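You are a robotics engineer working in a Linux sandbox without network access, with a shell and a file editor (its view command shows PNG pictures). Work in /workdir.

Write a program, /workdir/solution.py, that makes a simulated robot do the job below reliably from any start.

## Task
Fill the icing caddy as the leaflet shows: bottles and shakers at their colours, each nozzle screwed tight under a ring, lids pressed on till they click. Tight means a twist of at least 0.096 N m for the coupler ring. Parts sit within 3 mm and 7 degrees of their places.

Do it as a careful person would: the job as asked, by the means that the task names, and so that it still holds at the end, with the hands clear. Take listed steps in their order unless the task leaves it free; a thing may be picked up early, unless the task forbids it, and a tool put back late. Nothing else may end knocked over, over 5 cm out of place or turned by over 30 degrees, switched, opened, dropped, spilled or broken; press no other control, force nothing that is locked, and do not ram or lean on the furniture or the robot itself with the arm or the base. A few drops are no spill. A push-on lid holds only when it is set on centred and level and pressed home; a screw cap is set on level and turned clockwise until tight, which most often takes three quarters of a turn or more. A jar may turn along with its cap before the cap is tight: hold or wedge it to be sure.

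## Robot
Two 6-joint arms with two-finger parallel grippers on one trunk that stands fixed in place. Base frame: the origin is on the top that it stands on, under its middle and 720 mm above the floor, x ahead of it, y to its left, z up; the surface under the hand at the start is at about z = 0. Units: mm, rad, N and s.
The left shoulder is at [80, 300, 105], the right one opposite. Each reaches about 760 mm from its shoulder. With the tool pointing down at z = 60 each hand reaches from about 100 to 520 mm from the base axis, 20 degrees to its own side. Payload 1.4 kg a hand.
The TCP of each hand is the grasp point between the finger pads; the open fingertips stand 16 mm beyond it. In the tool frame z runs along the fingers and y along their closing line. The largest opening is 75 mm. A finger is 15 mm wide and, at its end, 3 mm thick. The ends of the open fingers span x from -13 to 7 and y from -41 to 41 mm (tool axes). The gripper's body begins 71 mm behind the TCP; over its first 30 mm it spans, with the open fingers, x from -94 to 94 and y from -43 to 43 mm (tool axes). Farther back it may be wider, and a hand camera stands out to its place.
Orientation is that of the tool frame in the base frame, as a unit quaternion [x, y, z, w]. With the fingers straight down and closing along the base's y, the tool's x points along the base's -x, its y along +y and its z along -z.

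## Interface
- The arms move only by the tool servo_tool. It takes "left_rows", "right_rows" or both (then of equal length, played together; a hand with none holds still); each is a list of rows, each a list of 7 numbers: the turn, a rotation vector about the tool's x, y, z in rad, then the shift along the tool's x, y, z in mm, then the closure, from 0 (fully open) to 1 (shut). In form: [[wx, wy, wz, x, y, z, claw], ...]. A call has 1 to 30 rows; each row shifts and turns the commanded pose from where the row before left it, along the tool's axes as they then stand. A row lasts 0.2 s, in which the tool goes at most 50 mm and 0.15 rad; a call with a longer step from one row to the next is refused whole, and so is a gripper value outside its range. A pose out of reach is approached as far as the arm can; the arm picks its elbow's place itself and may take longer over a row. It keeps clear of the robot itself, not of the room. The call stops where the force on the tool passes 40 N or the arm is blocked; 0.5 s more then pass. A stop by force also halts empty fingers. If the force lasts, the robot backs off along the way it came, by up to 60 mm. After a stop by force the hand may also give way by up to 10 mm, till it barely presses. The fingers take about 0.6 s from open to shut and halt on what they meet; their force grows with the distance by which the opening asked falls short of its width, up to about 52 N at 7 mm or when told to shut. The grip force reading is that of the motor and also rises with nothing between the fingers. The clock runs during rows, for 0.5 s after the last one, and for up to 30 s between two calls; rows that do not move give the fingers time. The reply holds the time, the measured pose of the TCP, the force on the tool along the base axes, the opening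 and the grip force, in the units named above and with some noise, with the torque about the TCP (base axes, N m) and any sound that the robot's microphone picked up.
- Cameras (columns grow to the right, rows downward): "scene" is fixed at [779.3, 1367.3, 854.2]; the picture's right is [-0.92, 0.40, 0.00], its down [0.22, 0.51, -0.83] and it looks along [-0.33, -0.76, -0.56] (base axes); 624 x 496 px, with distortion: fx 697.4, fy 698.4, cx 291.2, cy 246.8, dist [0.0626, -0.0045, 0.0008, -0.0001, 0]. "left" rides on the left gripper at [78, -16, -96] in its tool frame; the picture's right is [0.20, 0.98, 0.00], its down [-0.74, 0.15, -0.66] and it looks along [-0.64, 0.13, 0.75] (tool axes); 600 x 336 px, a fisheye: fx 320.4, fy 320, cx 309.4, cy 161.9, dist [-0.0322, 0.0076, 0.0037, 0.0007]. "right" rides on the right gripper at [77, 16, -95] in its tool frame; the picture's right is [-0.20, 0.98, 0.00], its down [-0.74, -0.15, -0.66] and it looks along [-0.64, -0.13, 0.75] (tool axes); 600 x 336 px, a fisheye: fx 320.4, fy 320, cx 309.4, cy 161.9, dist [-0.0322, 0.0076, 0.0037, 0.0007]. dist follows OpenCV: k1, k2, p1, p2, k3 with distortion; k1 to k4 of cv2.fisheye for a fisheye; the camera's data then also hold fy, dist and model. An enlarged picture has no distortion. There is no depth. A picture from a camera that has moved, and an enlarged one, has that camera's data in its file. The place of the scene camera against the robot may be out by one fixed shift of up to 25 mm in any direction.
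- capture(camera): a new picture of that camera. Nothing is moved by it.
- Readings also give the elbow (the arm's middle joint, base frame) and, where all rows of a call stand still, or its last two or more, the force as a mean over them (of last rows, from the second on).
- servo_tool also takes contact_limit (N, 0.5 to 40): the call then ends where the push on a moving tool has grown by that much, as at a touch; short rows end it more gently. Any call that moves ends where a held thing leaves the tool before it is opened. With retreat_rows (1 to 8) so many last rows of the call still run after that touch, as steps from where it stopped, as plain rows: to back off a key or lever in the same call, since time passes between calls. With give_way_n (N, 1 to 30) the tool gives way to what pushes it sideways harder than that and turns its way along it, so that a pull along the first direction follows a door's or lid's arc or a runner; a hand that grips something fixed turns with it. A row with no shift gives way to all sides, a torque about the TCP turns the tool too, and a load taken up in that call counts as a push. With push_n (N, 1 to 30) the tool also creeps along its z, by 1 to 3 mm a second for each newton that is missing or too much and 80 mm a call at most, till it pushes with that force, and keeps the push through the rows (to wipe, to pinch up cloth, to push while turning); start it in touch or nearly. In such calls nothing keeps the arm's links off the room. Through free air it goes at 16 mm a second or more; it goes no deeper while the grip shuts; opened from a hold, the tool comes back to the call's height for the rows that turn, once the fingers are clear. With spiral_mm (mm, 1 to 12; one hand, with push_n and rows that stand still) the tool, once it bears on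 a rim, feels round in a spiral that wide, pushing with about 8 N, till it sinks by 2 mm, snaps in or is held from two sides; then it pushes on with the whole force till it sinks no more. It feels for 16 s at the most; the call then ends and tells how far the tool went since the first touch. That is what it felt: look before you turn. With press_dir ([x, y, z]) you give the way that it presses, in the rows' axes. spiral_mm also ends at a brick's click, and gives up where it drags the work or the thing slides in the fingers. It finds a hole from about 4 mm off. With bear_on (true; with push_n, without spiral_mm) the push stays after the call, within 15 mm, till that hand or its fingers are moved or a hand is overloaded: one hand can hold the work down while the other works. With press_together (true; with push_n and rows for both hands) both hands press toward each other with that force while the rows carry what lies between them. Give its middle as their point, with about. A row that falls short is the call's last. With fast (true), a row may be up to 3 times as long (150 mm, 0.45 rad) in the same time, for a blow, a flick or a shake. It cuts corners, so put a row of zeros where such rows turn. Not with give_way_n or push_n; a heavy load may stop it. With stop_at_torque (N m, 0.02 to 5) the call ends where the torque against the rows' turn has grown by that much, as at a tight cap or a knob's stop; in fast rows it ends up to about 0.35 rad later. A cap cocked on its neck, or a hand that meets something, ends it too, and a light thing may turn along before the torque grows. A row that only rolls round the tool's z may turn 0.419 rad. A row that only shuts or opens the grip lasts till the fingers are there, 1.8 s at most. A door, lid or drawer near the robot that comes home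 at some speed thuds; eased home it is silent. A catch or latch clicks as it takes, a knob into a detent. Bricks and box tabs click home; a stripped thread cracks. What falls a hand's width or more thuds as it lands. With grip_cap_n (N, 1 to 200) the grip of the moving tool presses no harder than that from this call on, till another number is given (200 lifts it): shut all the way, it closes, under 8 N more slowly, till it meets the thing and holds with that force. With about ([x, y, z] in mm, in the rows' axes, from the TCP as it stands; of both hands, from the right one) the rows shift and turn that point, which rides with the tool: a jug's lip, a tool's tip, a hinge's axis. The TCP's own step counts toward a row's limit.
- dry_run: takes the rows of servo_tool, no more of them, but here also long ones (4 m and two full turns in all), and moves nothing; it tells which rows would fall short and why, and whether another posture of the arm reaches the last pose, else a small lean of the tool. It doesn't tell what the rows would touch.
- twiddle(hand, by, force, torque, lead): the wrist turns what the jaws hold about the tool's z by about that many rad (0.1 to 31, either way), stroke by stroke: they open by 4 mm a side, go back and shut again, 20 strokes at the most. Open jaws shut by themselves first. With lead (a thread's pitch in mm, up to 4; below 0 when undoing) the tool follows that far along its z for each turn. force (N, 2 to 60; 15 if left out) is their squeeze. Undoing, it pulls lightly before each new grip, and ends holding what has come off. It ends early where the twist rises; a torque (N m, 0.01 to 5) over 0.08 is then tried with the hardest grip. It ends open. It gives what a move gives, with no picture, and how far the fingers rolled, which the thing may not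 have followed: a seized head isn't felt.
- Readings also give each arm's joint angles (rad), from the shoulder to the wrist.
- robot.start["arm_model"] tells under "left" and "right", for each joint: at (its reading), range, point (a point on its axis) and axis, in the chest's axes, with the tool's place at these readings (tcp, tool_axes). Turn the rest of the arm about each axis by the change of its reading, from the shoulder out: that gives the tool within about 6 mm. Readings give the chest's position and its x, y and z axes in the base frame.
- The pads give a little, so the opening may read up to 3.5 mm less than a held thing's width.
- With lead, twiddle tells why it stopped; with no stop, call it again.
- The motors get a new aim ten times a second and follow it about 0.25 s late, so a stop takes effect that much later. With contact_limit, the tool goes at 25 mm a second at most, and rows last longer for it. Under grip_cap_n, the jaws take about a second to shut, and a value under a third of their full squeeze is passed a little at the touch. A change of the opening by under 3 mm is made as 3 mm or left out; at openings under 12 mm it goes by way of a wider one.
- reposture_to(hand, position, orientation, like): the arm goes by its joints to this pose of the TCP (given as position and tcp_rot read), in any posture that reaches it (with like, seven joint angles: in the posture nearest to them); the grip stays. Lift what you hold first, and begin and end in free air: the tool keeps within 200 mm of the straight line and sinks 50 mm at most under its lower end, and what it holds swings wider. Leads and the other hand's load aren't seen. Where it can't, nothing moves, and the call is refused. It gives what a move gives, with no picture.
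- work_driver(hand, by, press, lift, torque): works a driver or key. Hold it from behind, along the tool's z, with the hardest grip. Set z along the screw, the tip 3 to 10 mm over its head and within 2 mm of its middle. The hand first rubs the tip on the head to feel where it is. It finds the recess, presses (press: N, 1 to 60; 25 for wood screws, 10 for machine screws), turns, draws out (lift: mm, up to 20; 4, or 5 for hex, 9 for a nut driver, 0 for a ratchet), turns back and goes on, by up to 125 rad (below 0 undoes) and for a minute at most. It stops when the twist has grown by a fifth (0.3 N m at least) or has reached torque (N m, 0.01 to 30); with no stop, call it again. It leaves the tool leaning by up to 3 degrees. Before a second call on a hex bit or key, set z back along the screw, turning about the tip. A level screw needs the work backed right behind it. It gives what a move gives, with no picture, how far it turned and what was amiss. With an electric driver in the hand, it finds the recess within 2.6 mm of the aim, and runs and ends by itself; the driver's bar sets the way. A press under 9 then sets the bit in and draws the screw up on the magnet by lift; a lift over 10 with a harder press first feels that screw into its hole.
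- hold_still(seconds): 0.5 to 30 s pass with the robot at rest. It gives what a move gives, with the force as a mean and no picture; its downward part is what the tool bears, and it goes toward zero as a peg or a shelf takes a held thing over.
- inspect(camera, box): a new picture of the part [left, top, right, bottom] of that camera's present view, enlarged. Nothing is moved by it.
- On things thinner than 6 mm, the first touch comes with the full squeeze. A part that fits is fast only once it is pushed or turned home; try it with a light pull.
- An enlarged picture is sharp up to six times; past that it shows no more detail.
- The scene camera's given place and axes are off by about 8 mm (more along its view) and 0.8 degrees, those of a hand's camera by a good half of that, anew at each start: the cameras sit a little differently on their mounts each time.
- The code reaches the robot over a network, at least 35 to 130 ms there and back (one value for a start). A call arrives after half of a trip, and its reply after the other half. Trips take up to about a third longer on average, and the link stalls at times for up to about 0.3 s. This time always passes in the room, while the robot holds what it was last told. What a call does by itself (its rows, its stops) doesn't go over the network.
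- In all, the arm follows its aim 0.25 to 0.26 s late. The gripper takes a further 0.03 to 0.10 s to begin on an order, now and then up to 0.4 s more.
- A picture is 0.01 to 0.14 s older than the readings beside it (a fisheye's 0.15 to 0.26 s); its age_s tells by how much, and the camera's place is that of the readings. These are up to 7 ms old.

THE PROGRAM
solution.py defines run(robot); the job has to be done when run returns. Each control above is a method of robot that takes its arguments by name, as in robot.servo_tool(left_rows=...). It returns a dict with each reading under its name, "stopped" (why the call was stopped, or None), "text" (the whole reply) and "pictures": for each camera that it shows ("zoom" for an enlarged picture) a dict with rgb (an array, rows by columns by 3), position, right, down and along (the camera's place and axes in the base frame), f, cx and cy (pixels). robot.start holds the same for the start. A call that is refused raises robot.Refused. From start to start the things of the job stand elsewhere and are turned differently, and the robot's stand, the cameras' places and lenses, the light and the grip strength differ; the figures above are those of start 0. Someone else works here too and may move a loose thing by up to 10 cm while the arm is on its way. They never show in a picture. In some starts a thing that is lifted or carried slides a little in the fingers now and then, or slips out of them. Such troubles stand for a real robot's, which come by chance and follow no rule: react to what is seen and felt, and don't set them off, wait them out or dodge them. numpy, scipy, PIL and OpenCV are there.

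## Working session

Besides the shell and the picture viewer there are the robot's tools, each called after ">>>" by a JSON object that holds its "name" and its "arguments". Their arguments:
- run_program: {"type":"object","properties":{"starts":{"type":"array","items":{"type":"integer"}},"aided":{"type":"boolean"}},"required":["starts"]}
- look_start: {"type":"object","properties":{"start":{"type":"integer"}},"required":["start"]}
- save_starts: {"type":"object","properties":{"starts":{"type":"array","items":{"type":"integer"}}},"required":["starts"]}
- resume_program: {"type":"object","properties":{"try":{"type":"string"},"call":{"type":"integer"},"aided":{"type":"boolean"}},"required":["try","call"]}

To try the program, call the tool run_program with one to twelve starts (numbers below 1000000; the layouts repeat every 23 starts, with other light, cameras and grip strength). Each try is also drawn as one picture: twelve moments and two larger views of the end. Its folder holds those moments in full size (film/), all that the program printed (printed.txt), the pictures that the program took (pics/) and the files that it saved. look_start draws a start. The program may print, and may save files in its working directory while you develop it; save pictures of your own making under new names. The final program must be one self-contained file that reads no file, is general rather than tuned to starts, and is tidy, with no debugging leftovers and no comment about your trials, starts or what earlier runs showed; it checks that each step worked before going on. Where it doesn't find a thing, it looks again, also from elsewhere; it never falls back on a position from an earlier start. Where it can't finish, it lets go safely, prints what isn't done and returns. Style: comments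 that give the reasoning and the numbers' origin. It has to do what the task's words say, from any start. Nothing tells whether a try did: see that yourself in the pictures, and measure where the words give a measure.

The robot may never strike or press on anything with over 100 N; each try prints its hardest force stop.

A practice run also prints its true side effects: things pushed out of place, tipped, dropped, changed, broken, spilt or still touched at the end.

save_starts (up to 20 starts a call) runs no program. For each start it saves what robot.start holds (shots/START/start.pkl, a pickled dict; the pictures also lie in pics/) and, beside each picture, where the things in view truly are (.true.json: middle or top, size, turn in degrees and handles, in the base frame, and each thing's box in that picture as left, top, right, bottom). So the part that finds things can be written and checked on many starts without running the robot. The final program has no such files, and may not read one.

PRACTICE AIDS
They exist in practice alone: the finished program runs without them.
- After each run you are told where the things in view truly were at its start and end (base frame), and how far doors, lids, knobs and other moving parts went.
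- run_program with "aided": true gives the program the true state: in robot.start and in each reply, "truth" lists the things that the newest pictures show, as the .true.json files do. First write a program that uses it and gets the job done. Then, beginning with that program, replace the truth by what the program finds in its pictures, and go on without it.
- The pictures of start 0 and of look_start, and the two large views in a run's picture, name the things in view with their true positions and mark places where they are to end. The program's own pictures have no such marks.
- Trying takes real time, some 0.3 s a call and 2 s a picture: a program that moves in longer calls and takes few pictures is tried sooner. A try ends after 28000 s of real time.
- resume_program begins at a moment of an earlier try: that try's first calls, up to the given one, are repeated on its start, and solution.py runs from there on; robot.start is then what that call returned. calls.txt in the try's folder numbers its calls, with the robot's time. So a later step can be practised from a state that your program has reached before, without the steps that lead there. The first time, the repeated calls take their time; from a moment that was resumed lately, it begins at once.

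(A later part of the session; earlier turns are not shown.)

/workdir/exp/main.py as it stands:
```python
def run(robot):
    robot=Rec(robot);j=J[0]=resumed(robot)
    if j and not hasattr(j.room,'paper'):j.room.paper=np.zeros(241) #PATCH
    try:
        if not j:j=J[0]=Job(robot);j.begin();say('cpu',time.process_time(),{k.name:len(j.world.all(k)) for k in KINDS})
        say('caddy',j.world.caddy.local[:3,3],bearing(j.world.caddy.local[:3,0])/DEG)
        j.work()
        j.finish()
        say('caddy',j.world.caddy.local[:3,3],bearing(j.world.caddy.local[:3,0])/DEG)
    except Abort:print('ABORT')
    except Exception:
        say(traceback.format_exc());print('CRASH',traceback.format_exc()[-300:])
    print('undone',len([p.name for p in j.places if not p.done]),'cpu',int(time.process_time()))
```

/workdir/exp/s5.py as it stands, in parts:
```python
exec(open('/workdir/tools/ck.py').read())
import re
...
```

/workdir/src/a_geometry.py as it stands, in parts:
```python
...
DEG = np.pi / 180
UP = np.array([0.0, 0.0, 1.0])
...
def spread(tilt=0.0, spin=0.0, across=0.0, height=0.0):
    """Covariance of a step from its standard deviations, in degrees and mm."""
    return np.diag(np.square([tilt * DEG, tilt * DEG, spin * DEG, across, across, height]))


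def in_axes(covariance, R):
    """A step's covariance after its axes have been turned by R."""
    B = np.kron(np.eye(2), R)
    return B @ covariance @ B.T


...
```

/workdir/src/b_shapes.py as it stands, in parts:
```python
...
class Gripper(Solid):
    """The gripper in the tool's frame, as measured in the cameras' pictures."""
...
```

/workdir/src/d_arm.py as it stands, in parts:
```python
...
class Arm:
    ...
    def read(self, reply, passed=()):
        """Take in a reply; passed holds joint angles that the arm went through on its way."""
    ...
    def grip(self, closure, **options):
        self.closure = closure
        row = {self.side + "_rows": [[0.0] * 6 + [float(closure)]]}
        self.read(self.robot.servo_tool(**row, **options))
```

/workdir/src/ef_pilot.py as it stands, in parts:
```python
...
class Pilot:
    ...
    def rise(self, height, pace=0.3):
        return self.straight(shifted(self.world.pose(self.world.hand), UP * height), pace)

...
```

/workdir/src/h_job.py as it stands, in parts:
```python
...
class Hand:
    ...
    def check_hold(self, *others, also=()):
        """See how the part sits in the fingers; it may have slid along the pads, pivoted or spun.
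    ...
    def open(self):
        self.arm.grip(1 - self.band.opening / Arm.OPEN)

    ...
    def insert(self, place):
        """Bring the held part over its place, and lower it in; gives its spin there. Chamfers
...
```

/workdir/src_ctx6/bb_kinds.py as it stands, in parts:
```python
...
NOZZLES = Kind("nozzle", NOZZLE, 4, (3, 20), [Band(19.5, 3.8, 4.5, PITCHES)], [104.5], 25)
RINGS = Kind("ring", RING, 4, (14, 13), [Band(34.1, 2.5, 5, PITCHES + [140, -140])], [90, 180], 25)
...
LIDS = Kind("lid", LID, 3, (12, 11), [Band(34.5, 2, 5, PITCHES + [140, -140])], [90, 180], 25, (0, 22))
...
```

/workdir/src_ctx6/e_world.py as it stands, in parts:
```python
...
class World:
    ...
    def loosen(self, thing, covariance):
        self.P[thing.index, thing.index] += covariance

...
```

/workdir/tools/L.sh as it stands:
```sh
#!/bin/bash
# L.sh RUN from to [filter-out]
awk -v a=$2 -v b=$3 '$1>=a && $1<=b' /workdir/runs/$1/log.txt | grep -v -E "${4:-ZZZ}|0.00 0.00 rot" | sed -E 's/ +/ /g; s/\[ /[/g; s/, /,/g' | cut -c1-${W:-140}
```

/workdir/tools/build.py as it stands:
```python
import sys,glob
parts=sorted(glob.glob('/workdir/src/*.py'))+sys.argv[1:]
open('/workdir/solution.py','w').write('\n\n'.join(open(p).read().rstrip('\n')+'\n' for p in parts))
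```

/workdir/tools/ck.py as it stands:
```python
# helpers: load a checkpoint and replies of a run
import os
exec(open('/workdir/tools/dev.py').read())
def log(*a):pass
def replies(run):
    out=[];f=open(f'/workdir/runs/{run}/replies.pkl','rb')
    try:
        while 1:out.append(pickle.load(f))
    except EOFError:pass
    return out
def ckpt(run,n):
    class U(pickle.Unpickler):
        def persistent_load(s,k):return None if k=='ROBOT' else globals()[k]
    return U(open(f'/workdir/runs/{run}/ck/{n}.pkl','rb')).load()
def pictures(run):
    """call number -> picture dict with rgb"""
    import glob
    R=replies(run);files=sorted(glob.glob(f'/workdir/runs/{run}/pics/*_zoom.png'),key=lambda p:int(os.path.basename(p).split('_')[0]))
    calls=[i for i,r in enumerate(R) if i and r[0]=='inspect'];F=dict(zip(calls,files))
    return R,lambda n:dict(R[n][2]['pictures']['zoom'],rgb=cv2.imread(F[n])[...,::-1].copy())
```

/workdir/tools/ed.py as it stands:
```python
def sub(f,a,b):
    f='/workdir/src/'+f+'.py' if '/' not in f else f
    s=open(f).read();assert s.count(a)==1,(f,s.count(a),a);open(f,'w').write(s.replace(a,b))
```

```bash
cd /workdir && cat > /tmp/e1.py <<'E'
import sys;sys.path.insert(0,'tools')
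from ed import sub
sub('h_job','''        for slid in (0.3, 4):
            spun = in_axes(spread(spin=3 * slid), thing.local[:3, :3])
            self.world.loosen(thing, spun + np.diag(np.square([0, slid * 2 * DEG, 0, slid, 0, slid])))
''','''        across = np.array([0, 1, 0])
        pivot = 2 * DEG * np.r_[across, np.cross(across, thing.local[:3, 3] - UP * (Gripper.TIP - 5))]
        play = (in_axes(spread(spin=3), thing.local[:3, :3]) + np.outer(pivot, pivot)
                + np.diag(np.square([0.3 * DEG, 0, 0, 1, 0.05, 1])))
        for slid in (0.3, 3, 6):
            self.world.loosen(thing, slid ** 2 * play)
''')
sub('h_job','''        self.pilot.rise(20, 0.25)
        self.check_hold()
''','''        self.pilot.rise(20, 0.25)
        with contextlib.suppress(Trouble):  # a nozzle may be as dark as the fingers; it is seen later
            self.check_hold()
''')
sub('h_job','''        for attempt in range(3):
            spin =''','''        if place.kind not in (NOZZLES, RINGS):  # so that it does not pivot where it meets a rim
            self.arm.grip(1.0, grip_cap_n=200)
        for attempt in range(3):
            spin =''')
sub('h_job','''            if place.kind is LIDS:  # it has to keep level under the push
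                self.arm.grip(1.0, grip_cap_n=200)
''','')
sub('h_job','''            for _ in range(4):
                pilot.settle''','''            for near_enough in (1, 1, 1.2, 1.4, 1.6):
                pilot.settle''')
sub('h_job','''aim[:2]) < 1.3:''','''aim[:2]) < near_enough:''')
sub('ef_pilot','''        if held and self.arm.opening < 10:
''','''        if held and (self.arm.opening < 10 or "left the tool" in str(self.arm.reply["stopped"])):
''')
E
python3 /tmp/e1.py; python3 tools/build.py exp/devlog.py exp/main.py; python3 tools/lint.py; grep -n "PLAN" runs/032_start{17,16}/log.txt | head -0; python3 - <<'E'
import pickle
exec(open('/workdir/tools/ck.py').read())
R=replies('032_start16');print(repr(R[141][2]['stopped']))
E
```

```text
attr? P copy 1324
unused ['__getattr__', 'persistent_id', 'persistent_load']
'stopped in row 6 (left hand): the held thing left the tool; the commanded pose is now the measured one'
```

>>> {"name": "run_program", "arguments": {"starts": [47,49,51,54,55,57,58,59,60,61,64,67]}}

```text
start 47: the program ran to its end; ended at 642 s after 391 calls; force stops 0; side effects: none; picture: runs/033_start47/film.png
truly, at the start (base frame, mm): sprinkle shaker middle [620.0, 528.0, 32.0], turned -82.0 degrees; icing bottle middle [496.0, 334.0, 49.0], turned 37.0 degrees; icing nozzle middle [406.0, 314.0, 22.0], turned 42.0 degrees; icing bottle middle [681.0, 315.0, 49.0], turned -100.0 degrees; icing nozzle middle [271.0, 354.0, 16.0], turned -169.0 degrees; icing bottle middle [636.0, 453.0, 49.0], turned -87.0 degrees; icing nozzle middle [223.0, 222.0, 22.0], turned -70.0 degrees; icing bottle middle [718.0, 400.0, 49.0], turned -135.0 degrees; icing nozzle middle [223.0, 166.0, 22.0], turned -135.0 degrees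; sprinkle shaker middle [507.0, 577.0, 16.0], turned 43.0 degrees; sprinkle shaker middle [444.0, 395.0, 32.0], turned 51.0 degrees; coupler ring middle [209.0, 53.0, 14.0], turned -135.0 degrees; coupler ring middle [159.0, 4.0, 14.0], turned -135.0 degrees; coupler ring middle [174.0, 193.0, 11.0], turned -53.0 degrees; coupler ring middle [122.0, 81.0, 14.0], turned 40.0 degrees; shaker lid middle [258.0, 4.0, 13.0], turned -135.0 degrees
truly, at the end (base frame, mm): sprinkle shaker middle [620.0, 528.0, 32.0], turned -82.0 degrees; icing bottle middle [467.0, 185.0, 55.0], turned -45.0 degrees; icing nozzle middle [375.0, 95.0, 106.0], turned 43.0 degrees; icing bottle middle [422.0, 141.0, 55.0], turned 44.0 degrees; icing nozzle middle [467.0, 186.0, 106.0], turned -175.0 degrees; icing bottle middle [375.0, 95.0, 55.0], turned -135.0 degrees; icing nozzle middle [331.0, 51.0, 106.0], turned -148.0 degrees; icing bottle middle [331.0, 50.0, 55.0], turned 135.0 degrees; icing nozzle middle [421.0, 141.0, 106.0], turned -91.0 degrees; sprinkle shaker middle [507.0, 577.0, 16.0], turned 43.0 degrees; sprinkle shaker middle [444.0, 395.0, 32.0], turned 51.0 degrees; coupler ring middle [467.0, 185.0, 94.0], turned -76.0 degrees; coupler ring middle [159.0, 4.0, 14.0], turned -135.0 degrees; coupler ring middle [174.0, 193.0, 11.0], turned -53.0 degrees; coupler ring middle [122.0, 81.0, 14.0], turned 40.0 degrees; shaker lid middle [258.0, 4.0, 13.0], turned -135.0 degrees
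the arm met something on its way
the arm met something on its way
the fingers cannot be brought to a bottle
the fingers cannot be brought to a ring
the fingers cannot be brought to a ring
the fingers cannot be brought to a ring
ABORT
undone 10 cpu 38

start 49: the program ran to its end; ended at 1742 s after 946 calls; force stops 0; side effects: none; picture: runs/033_start49/film.png
truly, at the start (base frame, mm): sprinkle shaker middle [640.0, 554.0, 32.0], turned -113.0 degrees; icing bottle middle [564.0, 402.0, 49.0], turned -70.0 degrees; icing nozzle middle [435.0, 322.0, 22.0], turned 116.0 degrees; icing bottle middle [658.0, 339.0, 49.0], turned -135.0 degrees; icing nozzle middle [341.0, 246.0, 22.0], turned -51.0 degrees; icing bottle middle [670.0, 405.0, 49.0], turned -126.0 degrees; icing nozzle middle [257.0, 256.0, 22.0], turned 112.0 degrees; icing bottle middle [731.0, 433.0, 49.0], turned -58.0 degrees; icing nozzle middle [219.0, 234.0, 19.0], turned -137.0 degrees; sprinkle shaker middle [473.0, 618.0, 26.0], turned 64.0 degrees; sprinkle shaker middle [394.0, 464.0, 16.0], turned -136.0 degrees; coupler ring middle [209.0, 53.0, 14.0], turned -135.0 degrees; coupler ring middle [170.0, -6.0, 14.0], turned 34.0 degrees; coupler ring middle [139.0, 215.0, 8.0], turned -175.0 degrees; coupler ring middle [110.0, 53.0, 14.0], turned -135.0 degrees; shaker lid middle [258.0, 4.0, 13.0], turned -135.0 degrees
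truly, at the end (base frame, mm): sprinkle shaker middle [353.0, 162.0, 38.0], turned -84.0 degrees; icing bottle middle [467.0, 184.0, 55.0], turned -135.0 degrees; icing nozzle middle [466.0, 184.0, 106.0], turned 76.0 degrees; icing bottle middle [421.0, 140.0, 55.0], turned -45.0 degrees; icing nozzle middle [421.0, 140.0, 106.0], turned -121.0 degrees; icing bottle middle [376.0, 94.0, 55.0], turned 133.0 degrees; icing nozzle middle [377.0, 94.0, 106.0], turned -37.0 degrees; icing bottle middle [331.0, 49.0, 55.0], turned -137.0 degrees; icing nozzle middle [331.0, 49.0, 106.0], turned 158.0 degrees; sprinkle shaker middle [398.0, 208.0, 38.0], turned -166.0 degrees; sprinkle shaker middle [308.0, 118.0, 38.0], turned 124.0 degrees; coupler ring middle [421.0, 140.0, 88.0], turned -115.0 degrees; coupler ring middle [467.0, 184.0, 88.0], turned 75.0 degrees; coupler ring middle [331.0, 49.0, 88.0], turned 38.0 degrees; coupler ring middle [376.0, 94.0, 88.0], turned 97.0 degrees; shaker lid middle [353.0, 162.0, 63.0], turned 0.0 degrees
a shaker is no longer where it was
undone 0 cpu 69

start 51: the program ran to its end; ended at 1660 s after 925 calls; force stops 0; side effects: none; picture: runs/033_start51/film.png
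truly, at the start (base frame, mm): sprinkle shaker middle [567.0, 633.0, 16.0], turned -141.0 degrees; icing bottle middle [597.0, 400.0, 49.0], turned -135.0 degrees; icing nozzle middle [371.0, 399.0, 16.0], turned -120.0 degrees; icing bottle middle [658.0, 339.0, 49.0], turned -135.0 degrees; icing nozzle middle [296.0, 223.0, 22.0], turned -163.0 degrees; icing bottle middle [622.0, 464.0, 49.0], turned -157.0 degrees; icing nozzle middle [256.0, 170.0, 22.0], turned -100.0 degrees; icing bottle middle [718.0, 400.0, 49.0], turned -135.0 degrees; icing nozzle middle [187.0, 165.0, 22.0], turned -40.0 degrees; sprinkle shaker middle [396.0, 628.0, 26.0], turned -177.0 degrees; sprinkle shaker middle [490.0, 433.0, 32.0], turned 6.0 degrees; coupler ring middle [209.0, 53.0, 14.0], turned -135.0 degrees; coupler ring middle [159.0, 4.0, 14.0], turned -135.0 degrees; coupler ring middle [159.0, 103.0, 14.0], turned -135.0 degrees; coupler ring middle [121.0, 64.0, 14.0], turned -59.0 degrees; shaker lid middle [258.0, 4.0, 13.0], turned -135.0 degrees
truly, at the end (base frame, mm): sprinkle shaker middle [353.0, 163.0, 38.0], turned 76.0 degrees; icing bottle middle [467.0, 185.0, 55.0], turned -45.0 degrees; icing nozzle middle [376.0, 94.0, 106.0], turned -107.0 degrees; icing bottle middle [422.0, 139.0, 55.0], turned -135.0 degrees; icing nozzle middle [467.0, 185.0, 106.0], turned -162.0 degrees; icing bottle middle [376.0, 94.0, 55.0], turned 135.0 degrees; icing nozzle middle [331.0, 49.0, 106.0], turned 121.0 degrees; icing bottle middle [331.0, 48.0, 55.0], turned 135.0 degrees; icing nozzle middle [422.0, 138.0, 106.0], turned -134.0 degrees; sprinkle shaker middle [399.0, 208.0, 38.0], turned -104.0 degrees; sprinkle shaker middle [308.0, 118.0, 38.0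], turned -26.0 degrees; coupler ring middle [467.0, 185.0, 88.0], turned -67.0 degrees; coupler ring middle [422.0, 139.0, 88.0], turned -85.0 degrees; coupler ring middle [376.0, 94.0, 88.0], turned -32.0 degrees; coupler ring middle [331.0, 48.0, 88.0], turned 60.0 degrees; shaker lid middle [399.0, 208.0, 63.0], turned 0.0 degrees
undone 0 cpu 66

start 54: the program ran to its end; ended at 1504 s after 826 calls; force stops 0; side effects: none; picture: runs/033_start54/film.png
truly, at the start (base frame, mm): sprinkle shaker middle [642.0, 591.0, 32.0], turned 27.0 degrees; icing bottle middle [597.0, 470.0, 49.0], turned -135.0 degrees; icing nozzle middle [379.0, 416.0, 22.0], turned -15.0 degrees; icing bottle middle [673.0, 410.0, 49.0], turned 177.0 degrees; icing nozzle middle [210.0, 350.0, 16.0], turned -123.0 degrees; icing bottle middle [690.0, 546.0, 49.0], turned 30.0 degrees; icing nozzle middle [258.0, 238.0, 22.0], turned 75.0 degrees; icing bottle middle [718.0, 470.0, 49.0], turned -135.0 degrees; icing nozzle middle [164.0, 405.0, 16.0], turned -100.0 degrees; sprinkle shaker middle [470.0, 650.0, 26.0], turned 140.0 degrees; sprinkle shaker middle [466.0, 518.0, 32.0], turned -27.0 degrees; coupler ring middle [209.0, 124.0, 14.0], turned -135.0 degrees; coupler ring middle [159.0, 74.0, 14.0], turned -135.0 degrees; coupler ring middle [178.0, 167.0, 14.0], turned 158.0 degrees; coupler ring middle [119.0, 136.0, 14.0], turned -144.0 degrees; shaker lid middle [260.0, 64.0, 13.0], turned 90.0 degrees
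truly, at the end (base frame, mm): sprinkle shaker middle [353.0, 234.0, 38.0], turned 44.0 degrees; icing bottle middle [466.0, 256.0, 55.0], turned 136.0 degrees; icing nozzle middle [467.0, 256.0, 106.0], turned -29.0 degrees; icing bottle middle [421.0, 210.0, 55.0], turned -136.0 degrees; icing nozzle middle [421.0, 210.0, 106.0], turned -163.0 degrees; icing bottle middle [376.0, 165.0, 55.0], turned 43.0 degrees; icing nozzle middle [331.0, 120.0, 106.0], turned -10.0 degrees; icing bottle middle [331.0, 120.0, 55.0], turned 135.0 degrees; icing nozzle middle [376.0, 166.0, 106.0], turned -111.0 degrees; sprinkle shaker middle [398.0, 278.0, 38.0], turned -68.0 degrees; sprinkle shaker middle [308.0, 188.0, 38.0], turned -88.0 degrees; coupler ring middle [466.0, 256.0, 88.0], turned -95.0 degrees; coupler ring middle [421.0, 210.0, 88.0], turned -152.0 degrees; coupler ring middle [376.0, 165.0, 88.0], turned 129.0 degrees; coupler ring middle [331.0, 120.0, 88.0], turned 101.0 degrees; shaker lid middle [398.0, 278.0, 63.0], turned -170.0 degrees
undone 0 cpu 56

start 55: the program ran to its end; ended at 1616 s after 919 calls; force stops 0; side effects: none; picture: runs/033_start55/film.png
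truly, at the start (base frame, mm): sprinkle shaker middle [499.0, 649.0, 26.0], turned 137.0 degrees; icing bottle middle [598.0, 400.0, 49.0], turned -135.0 degrees; icing nozzle middle [387.0, 314.0, 22.0], turned 72.0 degrees; icing bottle middle [658.0, 339.0, 49.0], turned -135.0 degrees; icing nozzle middle [335.0, 286.0, 22.0], turned -79.0 degrees; icing bottle middle [657.0, 460.0, 49.0], turned -135.0 degrees; icing nozzle middle [250.0, 148.0, 22.0], turned -145.0 degrees; icing bottle middle [740.0, 442.0, 49.0], turned 115.0 degrees; icing nozzle middle [161.0, 183.0, 16.0], turned 16.0 degrees; sprinkle shaker middle [432.0, 589.0, 26.0], turned -55.0 degrees; sprinkle shaker middle [443.0, 402.0, 32.0], turned 136.0 degrees; coupler ring middle [209.0, 53.0, 14.0], turned -135.0 degrees; coupler ring middle [156.0, -16.0, 14.0], turned -77.0 degrees; coupler ring middle [130.0, 142.0, 12.0], turned -140.0 degrees; coupler ring middle [99.0, 78.0, 14.0], turned -47.0 degrees; shaker lid middle [258.0, 4.0, 13.0], turned -135.0 degrees
truly, at the end (base frame, mm): sprinkle shaker middle [353.0, 163.0, 38.0], turned 140.0 degrees; icing bottle middle [467.0, 185.0, 55.0], turned -46.0 degrees; icing nozzle middle [422.0, 139.0, 106.0], turned 16.0 degrees; icing bottle middle [421.0, 139.0, 55.0], turned -45.0 degrees; icing nozzle middle [467.0, 185.0, 106.0], turned -101.0 degrees; icing bottle middle [376.0, 94.0, 55.0], turned 135.0 degrees; icing nozzle middle [376.0, 94.0, 106.0], turned -137.0 degrees; icing bottle middle [330.0, 49.0, 55.0], turned 44.0 degrees; icing nozzle middle [330.0, 49.0, 106.0], turned -88.0 degrees; sprinkle shaker middle [399.0, 208.0, 38.0], turned -95.0 degrees; sprinkle shaker middle [308.0, 118.0, 38.0], turned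 167.0 degrees; coupler ring middle [467.0, 185.0, 88.0], turned -106.0 degrees; coupler ring middle [421.0, 139.0, 88.0], turned -59.0 degrees; coupler ring middle [376.0, 94.0, 88.0], turned 95.0 degrees; coupler ring middle [330.0, 49.0, 88.0], turned -180.0 degrees; shaker lid middle [353.0, 163.0, 63.0], turned -5.0 degrees
a shaker is no longer where it was
undone 0 cpu 64

start 57: the program ran to its end; ended at 759 s after 472 calls; force stops 0; side effects: icing ring1 is still touched; picture: runs/033_start57/film.png
truly, at the start (base frame, mm): sprinkle shaker middle [529.0, 618.0, 26.0], turned -74.0 degrees; icing bottle middle [537.0, 382.0, 49.0], turned -31.0 degrees; icing nozzle middle [435.0, 351.0, 22.0], turned 4.0 degrees; icing bottle middle [668.0, 347.0, 49.0], turned -124.0 degrees; icing nozzle middle [288.0, 287.0, 22.0], turned 120.0 degrees; icing bottle middle [675.0, 489.0, 49.0], turned -4.0 degrees; icing nozzle middle [210.0, 302.0, 16.0], turned 9.0 degrees; icing bottle middle [732.0, 449.0, 49.0], turned -127.0 degrees; icing nozzle middle [223.0, 166.0, 22.0], turned -135.0 degrees; sprinkle shaker middle [576.0, 476.0, 32.0], turned 131.0 degrees; sprinkle shaker middle [421.0, 537.0, 26.0], turned -72.0 degrees; coupler ring middle [200.0, 36.0, 14.0], turned -135.0 degrees; coupler ring middle [159.0, 4.0, 14.0], turned -135.0 degrees; coupler ring middle [124.0, 130.0, 13.0], turned 42.0 degrees; coupler ring middle [110.0, 32.0, 14.0], turned -29.0 degrees; shaker lid middle [258.0, 4.0, 13.0], turned -135.0 degrees
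truly, at the end (base frame, mm): sprinkle shaker middle [529.0, 618.0, 26.0], turned -74.0 degrees; icing bottle middle [466.0, 185.0, 55.0], turned -45.0 degrees; icing nozzle middle [466.0, 186.0, 106.0], turned -29.0 degrees; icing bottle middle [421.0, 139.0, 55.0], turned -135.0 degrees; icing nozzle middle [331.0, 51.0, 106.0], turned -178.0 degrees; icing bottle middle [375.0, 95.0, 55.0], turned 45.0 degrees; icing nozzle middle [375.0, 95.0, 106.0], turned -41.0 degrees; icing bottle middle [331.0, 50.0, 55.0], turned 135.0 degrees; icing nozzle middle [421.0, 140.0, 106.0], turned -101.0 degrees; sprinkle shaker middle [576.0, 476.0, 32.0], turned 131.0 degrees; sprinkle shaker middle [421.0, 537.0, 26.0], turned -72.0 degrees; coupler ring middle [467.0, 186.0, 145.0], turned -27.0 degrees; coupler ring middle [159.0, 4.0, 14.0], turned -135.0 degrees; coupler ring middle [123.0, 130.0, 12.0], turned 42.0 degrees; coupler ring middle [110.0, 32.0, 14.0], turned -29.0 degrees; shaker lid middle [258.0, 4.0, 13.0], turned -135.0 degrees
the bottle is not to be seen in the fingers
a bottle slipped out of the fingers
the ring is not to be seen in the fingers
the ring is not to be seen in the fingers
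the ring is not to be seen in the fingers
the ring is not to be seen in the fingers
ABORT
undone 10 cpu 55

start 58: the program ran to its end; ended at 1077 s after 654 calls; force stops 0; side effects: icing ring1 is still touched; picture: runs/033_start58/film.png
truly, at the start (base frame, mm): sprinkle shaker middle [585.0, 567.0, 32.0], turned -39.0 degrees; icing bottle middle [534.0, 368.0, 49.0], turned -161.0 degrees; icing nozzle middle [376.0, 363.0, 22.0], turned -158.0 degrees; icing bottle middle [658.0, 339.0, 49.0], turned -135.0 degrees; icing nozzle middle [255.0, 350.0, 16.0], turned 18.0 degrees; icing bottle middle [660.0, 433.0, 49.0], turned 177.0 degrees; icing nozzle middle [235.0, 220.0, 22.0], turned -97.0 degrees; icing bottle middle [718.0, 400.0, 49.0], turned -135.0 degrees; icing nozzle middle [197.0, 129.0, 22.0], turned -54.0 degrees; sprinkle shaker middle [441.0, 625.0, 26.0], turned -22.0 degrees; sprinkle shaker middle [447.0, 414.0, 32.0], turned 77.0 degrees; coupler ring middle [209.0, 53.0, 14.0], turned -135.0 degrees; coupler ring middle [159.0, 4.0, 14.0], turned -135.0 degrees; coupler ring middle [118.0, 130.0, 11.0], turned -42.0 degrees; coupler ring middle [110.0, 53.0, 14.0], turned -135.0 degrees; shaker lid middle [258.0, 4.0, 13.0], turned -135.0 degrees
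truly, at the end (base frame, mm): sprinkle shaker middle [586.0, 567.0, 32.0], turned -39.0 degrees; icing bottle middle [467.0, 185.0, 55.0], turned 133.0 degrees; icing nozzle middle [331.0, 50.0, 106.0], turned 136.0 degrees; icing bottle middle [422.0, 140.0, 55.0], turned -136.0 degrees; icing nozzle middle [421.0, 140.0, 106.0], turned 2.0 degrees; icing bottle middle [377.0, 95.0, 55.0], turned 135.0 degrees; icing nozzle middle [376.0, 95.0, 106.0], turned -148.0 degrees; icing bottle middle [331.0, 50.0, 55.0], turned 134.0 degrees; icing nozzle middle [468.0, 185.0, 106.0], turned -37.0 degrees; sprinkle shaker middle [441.0, 625.0, 26.0], turned -22.0 degrees; sprinkle shaker middle [447.0, 414.0, 32.0], turned 76.0 degrees; coupler ring middle [419.0, 139.0, 144.0], turned -119.0 degrees; coupler ring middle [467.0, 185.0, 88.0], turned -77.0 degrees; coupler ring middle [118.0, 130.0, 11.0], turned -42.0 degrees; coupler ring middle [110.0, 53.0, 14.0], turned -135.0 degrees; shaker lid middle [258.0, 3.0, 13.0], turned -135.0 degrees
the fingers cannot be brought to a bottle
the fingers cannot be brought to a bottle
the ring is not to be seen in the fingers
the ring is not to be seen in the fingers
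the ring is not to be seen in the fingers
the ring is not to be seen in the fingers
ABORT
undone 9 cpu 47

start 59: the program ran to its end; ended at 481 s after 266 calls; force stops 0; side effects: none; picture: runs/033_start59/film.png
truly, at the start (base frame, mm): sprinkle shaker middle [609.0, 624.0, 26.0], turned 117.0 degrees; icing bottle middle [564.0, 416.0, 49.0], turned 180.0 degrees; icing nozzle middle [384.0, 332.0, 22.0], turned -132.0 degrees; icing bottle middle [689.0, 315.0, 49.0], turned -102.0 degrees; icing nozzle middle [261.0, 285.0, 16.0], turned 4.0 degrees; icing bottle middle [642.0, 472.0, 49.0], turned -36.0 degrees; icing nozzle middle [265.0, 209.0, 22.0], turned -135.0 degrees; icing bottle middle [716.0, 431.0, 49.0], turned -76.0 degrees; icing nozzle middle [141.0, 250.0, 16.0], turned 5.0 degrees; sprinkle shaker middle [549.0, 531.0, 32.0], turned 155.0 degrees; sprinkle shaker middle [491.0, 392.0, 32.0], turned 68.0 degrees; coupler ring middle [209.0, 53.0, 14.0], turned -135.0 degrees; coupler ring middle [176.0, 8.0, 14.0], turned -45.0 degrees; coupler ring middle [197.0, 112.0, 14.0], turned 39.0 degrees; coupler ring middle [121.0, 143.0, 11.0], turned -81.0 degrees; shaker lid middle [278.0, 1.0, 13.0], turned -19.0 degrees
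truly, at the end (base frame, mm): sprinkle shaker middle [609.0, 624.0, 26.0], turned 117.0 degrees; icing bottle middle [490.0, 75.0, 26.0], turned -71.0 degrees; icing nozzle middle [384.0, 332.0, 22.0], turned -132.0 degrees; icing bottle middle [545.0, 289.0, 49.0], turned -87.0 degrees; icing nozzle middle [261.0, 285.0, 16.0], turned 4.0 degrees; icing bottle middle [377.0, 95.0, 55.0], turned -45.0 degrees; icing nozzle middle [265.0, 209.0, 22.0], turned -135.0 degrees; icing bottle middle [330.0, 50.0, 55.0], turned -135.0 degrees; icing nozzle middle [141.0, 250.0, 16.0], turned 5.0 degrees; sprinkle shaker middle [549.0, 531.0, 32.0], turned 155.0 degrees; sprinkle shaker middle [491.0, 392.0, 32.0], turned 68.0 degrees; coupler ring middle [209.0, 53.0, 14.0], turned -135.0 degrees; coupler ring middle [176.0, 8.0, 14.0], turned -45.0 degrees; coupler ring middle [197.0, 112.0, 14.0], turned 39.0 degrees; coupler ring middle [121.0, 143.0, 11.0], turned -81.0 degrees; shaker lid middle [278.0, 1.0, 13.0], turned -19.0 degrees
the fingers cannot be brought to a bottle
a bottle is no longer where it was
the fingers cannot be brought to a bottle
the arm met something on its way
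the fingers cannot be brought to a bottle
the fingers cannot be brought to a bottle
ABORT
undone 16 cpu 51

start 60: the program ran to its end; ended at 531 s after 310 calls; force stops 0; side effects: icing bottle2 is still touched; picture: runs/033_start60/film.png
truly, at the start (base frame, mm): sprinkle shaker middle [548.0, 616.0, 16.0], turned -130.0 degrees; icing bottle middle [597.0, 400.0, 49.0], turned -135.0 degrees; icing nozzle middle [392.0, 305.0, 22.0], turned 158.0 degrees; icing bottle middle [697.0, 300.0, 49.0], turned 11.0 degrees; icing nozzle middle [340.0, 286.0, 22.0], turned 54.0 degrees; icing bottle middle [658.0, 460.0, 49.0], turned -135.0 degrees; icing nozzle middle [137.0, 226.0, 16.0], turned 82.0 degrees; icing bottle middle [684.0, 406.0, 49.0], turned 138.0 degrees; icing nozzle middle [145.0, 202.0, 8.0], turned 38.0 degrees; sprinkle shaker middle [533.0, 513.0, 32.0], turned -134.0 degrees; sprinkle shaker middle [475.0, 356.0, 32.0], turned -79.0 degrees; coupler ring middle [209.0, 53.0, 14.0], turned -135.0 degrees; coupler ring middle [133.0, -11.0, 14.0], turned 68.0 degrees; coupler ring middle [182.0, 105.0, 14.0], turned -30.0 degrees; coupler ring middle [60.0, 148.0, 8.0], turned 47.0 degrees; shaker lid middle [258.0, 4.0, 13.0], turned -135.0 degrees
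truly, at the end (base frame, mm): sprinkle shaker middle [548.0, 616.0, 16.0], turned -130.0 degrees; icing bottle middle [466.0, 186.0, 55.0], turned -45.0 degrees; icing nozzle middle [392.0, 305.0, 22.0], turned 158.0 degrees; icing bottle middle [557.0, 277.0, 49.0], turned 5.0 degrees; icing nozzle middle [340.0, 286.0, 22.0], turned 54.0 degrees; icing bottle middle [376.0, 95.0, 55.0], turned 135.0 degrees; icing nozzle middle [137.0, 226.0, 16.0], turned 82.0 degrees; icing bottle middle [331.0, 51.0, 55.0], turned 135.0 degrees; sprinkle shaker middle [533.0, 513.0, 32.0], turned -134.0 degrees; sprinkle shaker middle [475.0, 356.0, 32.0], turned -79.0 degrees; coupler ring middle [133.0, -11.0, 14.0], turned 68.0 degrees; coupler ring middle [60.0, 148.0, 8.0], turned 47.0 degrees; shaker lid middle [258.0, 3.0, 13.0], turned -135.0 degrees; shaker lid middle [326.0, -57.0, 13.0], turned -21.0 degrees; icing caddy kit board middle [438.0, 226.0, 3.0], turned -135.0 degrees; icing caddy leaflet middle [679.0, 74.0, 133.0], turned -134.0 degrees
the arm met something on its way
the arm met something on its way
the arm met something on its way
the arm met something on its way
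the arm met something on its way
the fingers cannot be brought to a bottle
ABORT
undone 15 cpu 41

start 61: the program ran to its end; ended at 1385 s after 762 calls; force stops 0; side effects: none; picture: runs/033_start61/film.png
truly, at the start (base frame, mm): sprinkle shaker middle [530.0, 579.0, 32.0], turned -98.0 degrees; icing bottle middle [512.0, 419.0, 49.0], turned 4.0 degrees; icing nozzle middle [365.0, 383.0, 22.0], turned -105.0 degrees; icing bottle middle [622.0, 375.0, 49.0], turned -135.0 degrees; icing nozzle middle [248.0, 282.0, 22.0], turned -107.0 degrees; icing bottle middle [554.0, 508.0, 49.0], turned -135.0 degrees; icing nozzle middle [230.0, 244.0, 22.0], turned -135.0 degrees; icing bottle middle [682.0, 435.0, 49.0], turned -135.0 degrees; icing nozzle middle [177.0, 226.0, 22.0], turned 171.0 degrees; sprinkle shaker middle [453.0, 619.0, 26.0], turned 165.0 degrees; sprinkle shaker middle [324.0, 498.0, 26.0], turned 178.0 degrees; coupler ring middle [171.0, 69.0, 14.0], turned -35.0 degrees; coupler ring middle [118.0, 16.0, 14.0], turned 95.0 degrees; coupler ring middle [136.0, 168.0, 14.0], turned 11.0 degrees; coupler ring middle [101.0, 86.0, 14.0], turned -55.0 degrees; shaker lid middle [235.0, 13.0, 13.0], turned -60.0 degrees
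truly, at the end (base frame, mm): sprinkle shaker middle [319.0, 198.0, 38.0], turned 162.0 degrees; icing bottle middle [431.0, 220.0, 55.0], turned -45.0 degrees; icing nozzle middle [431.0, 220.0, 106.0], turned -139.0 degrees; icing bottle middle [386.0, 175.0, 55.0], turned 134.0 degrees; icing nozzle middle [386.0, 175.0, 106.0], turned 158.0 degrees; icing bottle middle [341.0, 129.0, 55.0], turned 135.0 degrees; icing nozzle middle [341.0, 128.0, 106.0], turned 160.0 degrees; icing bottle middle [294.0, 85.0, 55.0], turned 135.0 degrees; icing nozzle middle [294.0, 85.0, 106.0], turned 98.0 degrees; sprinkle shaker middle [363.0, 243.0, 38.0], turned 116.0 degrees; sprinkle shaker middle [272.0, 153.0, 38.0], turned -167.0 degrees; coupler ring middle [431.0, 220.0, 88.0], turned 31.0 degrees; coupler ring middle [341.0, 129.0, 88.0], turned 179.0 degrees; coupler ring middle [386.0, 175.0, 88.0], turned 140.0 degrees; coupler ring middle [294.0, 85.0, 88.0], turned 179.0 degrees; shaker lid middle [319.0, 198.0, 63.0], turned 45.0 degrees
no lid is to be found within reach
no lid is to be found within reach
undone 1 cpu 53

start 64: the program ran to its end; ended at 2264 s after 1344 calls; force stops 0; side effects: icing shaker3 is still touched; picture: runs/033_start64/film.png
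truly, at the start (base frame, mm): sprinkle shaker middle [575.0, 642.0, 16.0], turned -134.0 degrees; icing bottle middle [593.0, 435.0, 49.0], turned 86.0 degrees; icing nozzle middle [395.0, 423.0, 16.0], turned 133.0 degrees; icing bottle middle [717.0, 380.0, 49.0], turned 108.0 degrees; icing nozzle middle [354.0, 323.0, 22.0], turned 146.0 degrees; icing bottle middle [717.0, 528.0, 49.0], turned 88.0 degrees; icing nozzle middle [278.0, 346.0, 16.0], turned 17.0 degrees; icing bottle middle [758.0, 462.0, 49.0], turned 177.0 degrees; icing nozzle middle [231.0, 284.0, 8.0], turned -142.0 degrees; sprinkle shaker middle [638.0, 520.0, 32.0], turned 59.0 degrees; sprinkle shaker middle [510.0, 412.0, 32.0], turned -69.0 degrees; coupler ring middle [244.0, 88.0, 14.0], turned -135.0 degrees; coupler ring middle [193.0, 22.0, 14.0], turned 90.0 degrees; coupler ring middle [192.0, 207.0, 11.0], turned 12.0 degrees; coupler ring middle [168.0, 107.0, 14.0], turned -25.0 degrees; shaker lid middle [313.0, 21.0, 13.0], turned 137.0 degrees
truly, at the end (base frame, mm): sprinkle shaker middle [575.0, 642.0, 16.0], turned -134.0 degrees; icing bottle middle [503.0, 221.0, 55.0], turned 44.0 degrees; icing nozzle middle [366.0, 84.0, 106.0], turned 132.0 degrees; icing bottle middle [449.0, 203.0, 54.0], turned -76.0 degrees; icing nozzle middle [502.0, 221.0, 106.0], turned 142.0 degrees; icing bottle middle [412.0, 130.0, 55.0], turned -48.0 degrees; icing nozzle middle [412.0, 130.0, 106.0], turned -37.0 degrees; icing bottle middle [366.0, 84.0, 55.0], turned -46.0 degrees; icing nozzle middle [231.0, 284.0, 8.0], turned -142.0 degrees; sprinkle shaker middle [637.0, 520.0, 32.0], turned 59.0 degrees; sprinkle shaker middle [430.0, 242.0, 75.0], turned -92.0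 degrees; coupler ring middle [366.0, 84.0, 88.0], turned -129.0 degrees; coupler ring middle [503.0, 221.0, 88.0], turned 155.0 degrees; coupler ring middle [191.0, 207.0, 11.0], turned 12.0 degrees; shaker lid middle [313.0, 21.0, 13.0], turned 137.0 degrees; shaker lid middle [263.0, -10.0, 13.0], turned 1.0 degrees
a bottle slipped out of the fingers
a bottle is no longer where it was
no bottle is to be found within reach
no bottle is to be found within reach
the place of the red shaker is not as it should be
the place of the red shaker is not as it should be
ABORT
undone 9 cpu 203

start 67: the program ran to its end; ended at 1828 s after 1039 calls; force stops 0; side effects: none; picture: runs/033_start67/film.png
truly, at the start (base frame, mm): sprinkle shaker middle [419.0, 682.0, 26.0], turned 13.0 degrees; icing bottle middle [515.0, 426.0, 49.0], turned -14.0 degrees; icing nozzle middle [383.0, 377.0, 22.0], turned -145.0 degrees; icing bottle middle [658.0, 410.0, 49.0], turned -135.0 degrees; icing nozzle middle [330.0, 334.0, 22.0], turned 68.0 degrees; icing bottle middle [657.0, 530.0, 49.0], turned -135.0 degrees; icing nozzle middle [180.0, 297.0, 8.0], turned -126.0 degrees; icing bottle middle [692.0, 464.0, 49.0], turned -114.0 degrees; icing nozzle middle [233.0, 216.0, 22.0], turned -35.0 degrees; sprinkle shaker middle [579.0, 569.0, 32.0], turned 62.0 degrees; sprinkle shaker middle [479.0, 507.0, 32.0], turned 118.0 degrees; coupler ring middle [209.0, 124.0, 14.0], turned -135.0 degrees; coupler ring middle [159.0, 74.0, 14.0], turned -135.0 degrees; coupler ring middle [194.0, 366.0, 8.0], turned -147.0 degrees; coupler ring middle [110.0, 124.0, 14.0], turned -135.0 degrees; shaker lid middle [252.0, 83.0, 13.0], turned -17.0 degrees
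truly, at the end (base frame, mm): sprinkle shaker middle [353.0, 233.0, 38.0], turned -64.0 degrees; icing bottle middle [467.0, 255.0, 55.0], turned -46.0 degrees; icing nozzle middle [422.0, 210.0, 106.0], turned 96.0 degrees; icing bottle middle [421.0, 210.0, 55.0], turned -135.0 degrees; icing nozzle middle [467.0, 255.0, 106.0], turned 28.0 degrees; icing bottle middle [376.0, 164.0, 55.0], turned 135.0 degrees; icing nozzle middle [330.0, 120.0, 106.0], turned -14.0 degrees; icing bottle middle [331.0, 120.0, 55.0], turned -138.0 degrees; icing nozzle middle [376.0, 164.0, 106.0], turned -125.0 degrees; sprinkle shaker middle [398.0, 278.0, 38.0], turned 80.0 degrees; sprinkle shaker middle [307.0, 188.0, 38.0], turned -134.0 degrees; coupler ring middle [467.0, 255.0, 88.0], turned -83.0 degrees; coupler ring middle [421.0, 210.0, 88.0], turned -28.0 degrees; coupler ring middle [376.0, 164.0, 88.0], turned 158.0 degrees; coupler ring middle [331.0, 120.0, 88.0], turned 103.0 degrees; shaker lid middle [398.0, 278.0, 63.0], turned 120.0 degrees
a shaker is no longer where it was
undone 0 cpu 112
```

```bash
cd /workdir; cp -r src src_ctx8a; grep "TROUBLE" runs/033_start{47,57,58,59,60,61,64}/log.txt | sed 's/runs.033_start//; s/.log.txt//' | cut -c1-80 | awk '{printf "%s%s",$0,(NR%2?"  |  ":"\n")}'; echo; W=175 tools/L.sh 033_start60 40 175 "guess|route|colours|fit|CHECK|found" | head -90
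```

```text
47:77 TROUBLE the arm met something on its way  |  47:139 TROUBLE the arm met something on its way
47:160 TROUBLE the fingers cannot be brought to a bottle  |  47:354 TROUBLE the fingers cannot be brought to a ring
47:370 TROUBLE the fingers cannot be brought to a ring  |  47:391 TROUBLE the fingers cannot be brought to a ring
57:100 TROUBLE the bottle is not to be seen in the fingers  |  57:251 TROUBLE a bottle slipped out of the fingers
57:399 TROUBLE the ring is not to be seen in the fingers  |  57:426 TROUBLE the ring is not to be seen in the fingers
57:449 TROUBLE the ring is not to be seen in the fingers  |  57:472 TROUBLE the ring is not to be seen in the fingers
58:87 TROUBLE the fingers cannot be brought to a bottle  |  58:151 TROUBLE the fingers cannot be brought to a bottle
58:585 TROUBLE the ring is not to be seen in the fingers  |  58:608 TROUBLE the ring is not to be seen in the fingers
58:631 TROUBLE the ring is not to be seen in the fingers  |  58:654 TROUBLE the ring is not to be seen in the fingers
59:61 TROUBLE the fingers cannot be brought to a bottle  |  59:67 TROUBLE a bottle is no longer where it was
59:166 TROUBLE the fingers cannot be brought to a bottle  |  59:170 TROUBLE the arm met something on its way
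59:233 TROUBLE the fingers cannot be brought to a bottle  |  59:266 TROUBLE the fingers cannot be brought to a bottle
60:112 TROUBLE the arm met something on its way  |  60:117 TROUBLE the arm met something on its way
60:167 TROUBLE the arm met something on its way  |  60:174 TROUBLE the arm met something on its way
60:179 TROUBLE the arm met something on its way  |  60:310 TROUBLE the fingers cannot be brought to a bottle
61:752 TROUBLE no lid is to be found within reach  |  61:758 TROUBLE no lid is to be found within reach
64:134 TROUBLE a bottle slipped out of the fingers  |  64:376 TROUBLE a bottle is no longer where it was
64:573 TROUBLE no bottle is to be found within reach  |  64:764 TROUBLE no bottle is to be found within reach
64:1322 TROUBLE the place of the red shaker is not as it should be  |  64:1344 TROUBLE the place of the red shaker is not as it should be

46 move [1. 1. -1. 13. 4. 4.] t 57.8 F [-0.5,-0.8,0.9] M [-0.01,0.05,0.04] open 0.0 gf 42.4 
50 move [-3. 11. 5. -8. -4. 0.] t 66.2 F [2.5,-1.1,1.2] M [0.05,-0.04,0.01] open 0.0 gf 42.1 
52 move [2. -14. 7. 21. 5. -1.] t 69.0 F [1.8,-0.8,1.2] M [0.01,0.04,-0.01] open 0.0 gf 42.3 
61 move [3. -5. -4. -7. 3. 4.] t 75.8 F [0.1,-1.3,2.2] M [0.02,0.04,0.01] open 0.0 gf 42.4 
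64 move [1. 14. -8. 4. -6. -0.] t 79.0 F [1.4,0.8,0.3] M [-0.02,-0.02,-0.04] open 0.0 gf 42.3 
68 move [2. 5. -27. -9. -3. -2.] t 87.9 F [1.0,-0.1,0.9] M [0.01,0.03,-0.05] open 0.0 gf 42.2 
78 move [-3. 5. 11. -2. -0. -11.] t 97.0 F [-0.7,-1.1,0.7] M [0.01,-0.01,0.04] open 0.0 gf 42.3 
81 move [5. 1. 10. 7. 12. 12.] t 101.6 F [-1.0,-2.5,-1.9] M [-0.05,0.02,0.0] open 0.0 gf 42.3 
85 move [-1. -10. -12. -7. 1. 1.] t 109.8 F [0.2,0.4,0.3] M [0.01,-0.02,0.05] open 0.0 gf 41.7 
88 move [-1. -2. 3. -7. -3. -2.] t 116.7 F [-0.4,-0.6,-0.8] M [-0.02,0.05,-0.02] open 0.0 gf 42.9 
91 cpu 27.972216246 {'bottle': 4,'nozzle': 4,'ring': 4,'shaker': 3,'lid': 3}
91 caddy [359.9 148.7 6.3] -134.0935990692008
91 PLAN pink bottle 8.8 at [579.8 410.9 6. ] lean 0 w 24.6 q [0.2,0.78,0.95,0.94,-0.04,-0.06] tilt 29 halt (array([538.6,290. ,6. ]),0)
92 move [-0. -8. 13. -14. -2. -5.] t 124.5 F [0.8,0.0,1.4] M [-0.03,0.01,-0.03] open 37.0 gf 0.1 
94 move [-3. 12. -4. 11. 0. -5.] t 127.5 F [3.3,0.7,1.1] M [-0.01,-0.01,0.01] open 37.0 gf 0.0 
95 move [2. -1. 2. 4. 10. 5.] t 129.5 F [2.2,-0.6,2.3] M [0.01,0.05,0.03] open 37.0 gf 0.4 
96 pickmiss rot [-0.3 0.4 -0.5] xyz [-3.3 -2.3 -1.8]
97 move [-1. -1. -19. 15. -1. -4.] t 132.2 F [1.1,-0.2,0.2] M [0.02,-0.03,0.0] open 37.0 gf 0.1 
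98 pickmiss rot [0. -0.4 0.2] xyz [-0.7 -0.6 6.2]
99 move [-1. 4. -5. 2. -1. 1.] t 134.9 F [3.3,-0.1,3.0] M [0.01,0.03,0.0] open 37.0 gf 0.2 
100 pickmiss rot [-0.1 0.1 0. ] xyz [-0.8 0. -1.7]
101 grip t 136.6 F [2.4,0.4,0.7] M [0.04,-0.03,0.07] open 23.5 gf 20.3 
102 move [-1. -6. 25. -7. -1. 0.] t 139.6 F [-3.8,-1.3,-2.1] M [-0.02,0.01,0.0] open 23.4 gf 26.7 
104 move [2. 30. -5. 12. 2. 2.] t 142.6 F [4.1,0.5,-0.2] M [-0.02,0.01,0.06] open 23.4 gf 27.0 
106 move [2. 3. 9. -5. -5. 1.] t 144.7 F [2.1,0.9,0.2] M [-0.01,0.0,-0.03] open 23.4 gf 27.0 
107 move [2. -0. -11. 10. 2. 2.] t 146.7 F [1.2,0.8,4.2] M [-0.04,0.15,-0.04] open 23.4 gf 26.8 
107 down [539.7 290.2 6.5] 0
110 move [1. -5. 6. -7. 1. 1.] t 151.0 F [-3.1,-0.7,-2.4] M [-0.02,0.02,-0.01] open 36.5 gf 0.1 
111 PLAN pink bottle 1.6 at [539.8 290.3 6. ] lean 0 w 40 q [-0.02,0.85,0.89,1.21,-0.12,-0.5] tilt 14 halt None
112 move [1. -0. 3. -159. -3. 5.] t 155.0 F [-3.8,0.0,-1.4] M [-0.02,-0.28,-0.04] open 52.5 gf 0.1 
112 TROUBLE the arm met something on its way
114 move [-2. 6. -2. -6. 3. 1.] t 159.2 F [3.5,0.2,1.7] M [-0.01,-0.01,-0.02] open 52.5 gf 0.0 
115 move [0. -8. -2. 26. -7. 3.] t 162.4 F [2.0,-0.6,1.6] M [0.07,0.01,0.02] open 0.0 gf 42.2 
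116 PLAN pink bottle 1.9 at [539.8 290.3 6. ] lean 0 w 40 q [-0.02,0.89,0.82,1.33,0.21,1.04] tilt 14 halt None
117 move [-5. -19. 13. -168. -3. -1.] t 168.9 F [-2.6,0.0,-2.3] M [-0.05,-0.26,0.05] open 51.8 gf 0.1 
117 TROUBLE the arm met something on its way
119 move [-4. 16. -49. -5. 2. -4.] t 173.1 F [3.5,0.5,0.3] M [-0.02,0.01,0.0] open 51.8 gf 0.0 
120 move [0. -9. -4. 14. 12. -5.] t 176.7 F [0.7,-1.7,0.4] M [-0.02,0.03,-0.01] open 0.0 gf 0.0 
121 PLAN pink bottle 4.0 at [539.6 290.6 6. ] lean 0 w 40 q [0.15,0.7,1.22,1.15,0.23,-1.94] tilt 14 halt None
123 move [-2. -7. 14. -8. -1. 7.] t 186.5 F [0.5,-0.4,0.1] M [0.01,0.02,-0.01] open 51.5 gf 0.0 
125 move [-1. 4. 5. -9. -1. 2.] t 188.4 F [2.9,0.0,1.6] M [0.0,0.03,-0.02] open 51.5 gf 0.0 
126 move [-3. 5. 1. -4. -1. -6.] t 191.2 F [0.9,-0.3,0.6] M [0.0,0.04,0.03] open 51.5 gf 0.0 
127 pickmiss rot [0. 0.4 0.3] xyz [1.2 0.5 -3.1]
128 move [-1. 2. 13. -8. -5. 0.] t 193.9 F [0.4,-1.4,1.3] M [0.0,0.0,0.04] open 51.5 gf 0.0 
129 pickmiss rot [0.3 0.6 -0. ] xyz [-1.9 0.6 -4.2]
130 move [-1. -5. -1. -3. -2. -2.] t 196.7 F [1.2,0.4,1.0] M [0.05,0.04,0.04] open 51.5 gf 0.1 
131 pickmiss rot [0.2 -0.3 0.1] xyz [1. 0.1 2.9]
132 grip t 198.2 F [0.3,0.3,3.6] M [0.13,0.14,0.05] open 39.8 gf 20.7 
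133 move [-3. -2. 19. -11. -0. -2.] t 200.2 F [0.1,-0.3,-3.0] M [-0.02,-0.06,0.01] open 39.8 gf 20.3 
138 move [-1. 1. -5. 8. 7. -3.] t 215.2 F [3.1,-0.6,-0.5] M [-0.02,0.05,0.01] open 39.5 gf 53.1 
140 move [-2. -2. 4. 3. 6. 2.] t 218.0 F [0.2,-0.6,-0.9] M [0.04,0.01,0.01] open 39.5 gf 53.2 
141 hover rot [-0.4 0.4 -0.1] xyz [-2. -2.4 27.4]
142 move [-1. 7. -0. -1. 2. -1.] t 220.8 F [-0.1,-0.2,-0.2] M [0.01,-0.02,0.0] open 39.5 gf 53.6 
143 hover rot [0.1 0.5 0. ] xyz [-0.4 0. 24.1]
144 move [-4. 4. -18. 20. 0. -3.] t 224.2 F [-1.1,-0.5,3.2] M [-0.05,0.18,-0.01] open 39.5 gf 53.6 
145 pushed rot [0.2 -0.1 -0.1] xyz [1.1 0. -0.6]
148 move [5. -6. -8. -4. 1. 5.] t 229.1 F [0.4,-0.7,-1.4] M [0.01,-0.04,0.03] open 51.5 gf 0.2 
149 placed [True,True] rot [-0.2 -0.7 -90.1] xyz [0.1 -0.2 -1. ]
149 PLAN orange bottle 9.7 at [667.3 418.5 5.9] lean 0 w 24.6 q [0.21,0.98,0.69,0.76,0.1,0.11] tilt 42 halt (array([483.2,448.2,6. ]),0)
151 move [2. -6. 53. -15. -1. -1.] t 237.3 F [-2.4,-1.1,0.2] M [0.0,0.08,-0.02] open 36.5 gf 0.0 
153 move [-3. -24. 19. -17. -2. -2.] t 240.2 F [-4.2,-2.6,-1.1] M [0.01,-0.01,0.03] open 36.5 gf 0.0 
154 move [-0. 7. -16. 12. 3. 4.] t 243.6 F [-1.2,-0.7,0.5] M [-0.04,-0.02,-0.02] open 36.5 gf 0.1 
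155 pickmiss rot [0. 0. 0.2] xyz [-0.4 -0.2 0.8]
156 grip t 245.1 F [-4.3,-1.9,0.3] M [0.03,-0.01,0.02] open 23.5 gf 21.2 
157 move [3. -5. -2. 11. -0. -0.] t 248.1 F [-1.3,-0.2,-2.5] M [-0.01,-0.03,-0.04] open 23.5 gf 21.6 
159 move [3. 16. -14. 22. -3. 3.] t 251.5 F [1.9,0.8,-0.7] M [-0.03,0.03,-0.05] open 23.5 gf 21.3 
161 move [-2. 0. 7. 5. 2. -2.] t 253.6 F [1.5,0.7,-1.2] M [-0.01,0.01,-0.04] open 23.5 gf 20.9 
162 move [0. 1. -7. -2. -5. 0.] t 255.6 F [0.1,-0.3,2.2] M [-0.04,0.13,0.0] open 23.5 gf 21.1 
162 down [485. 450. 5.4] 0
165 move [-3. -4. -4. -19. -2. 0.] t 259.9 F [0.0,0.7,-2.0] M [0.01,-0.03,0.0] open 36.5 gf 0.0 
166 PLAN orange bottle 1.2 at [484.1 450.1 6. ] lean 0 w 40 q [0.3,0.81,0.95,1.3,0.08,0.72] tilt 7 halt None
167 move [0. -8. 6. -121. -5. -2.] t 264.6 F [-4.0,-0.7,-2.0] M [0.11,-0.19,0.02] open 52.5 gf 0.1 
167 TROUBLE the arm met something on its way
169 move [0. -13. -18. -99. -8. 3.] t 268.9 F [2.5,0.4,0.1] M [0.03,-0.17,-0.01] open 52.5 gf 0.0 
171 move [0. -9. -0. -8. -0. -1.] t 274.1 F [1.4,-1.3,1.4] M [-0.03,0.05,0.03] open 0.6 gf 0.1 
172 PLAN orange bottle 1.2 at [484.1 450.1 6. ] lean 0 w 40 q [0.38,0.81,0.95,1.3,-0.09,-0.77] tilt 7 halt None
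174 move [-4. 21. 12. -114. -4. -1.] t 282.9 F [-1.3,-1.1,-2.1] M [0.06,-0.2,-0.01] open 52.0 gf 0.0 
174 TROUBLE the arm met something on its way
```

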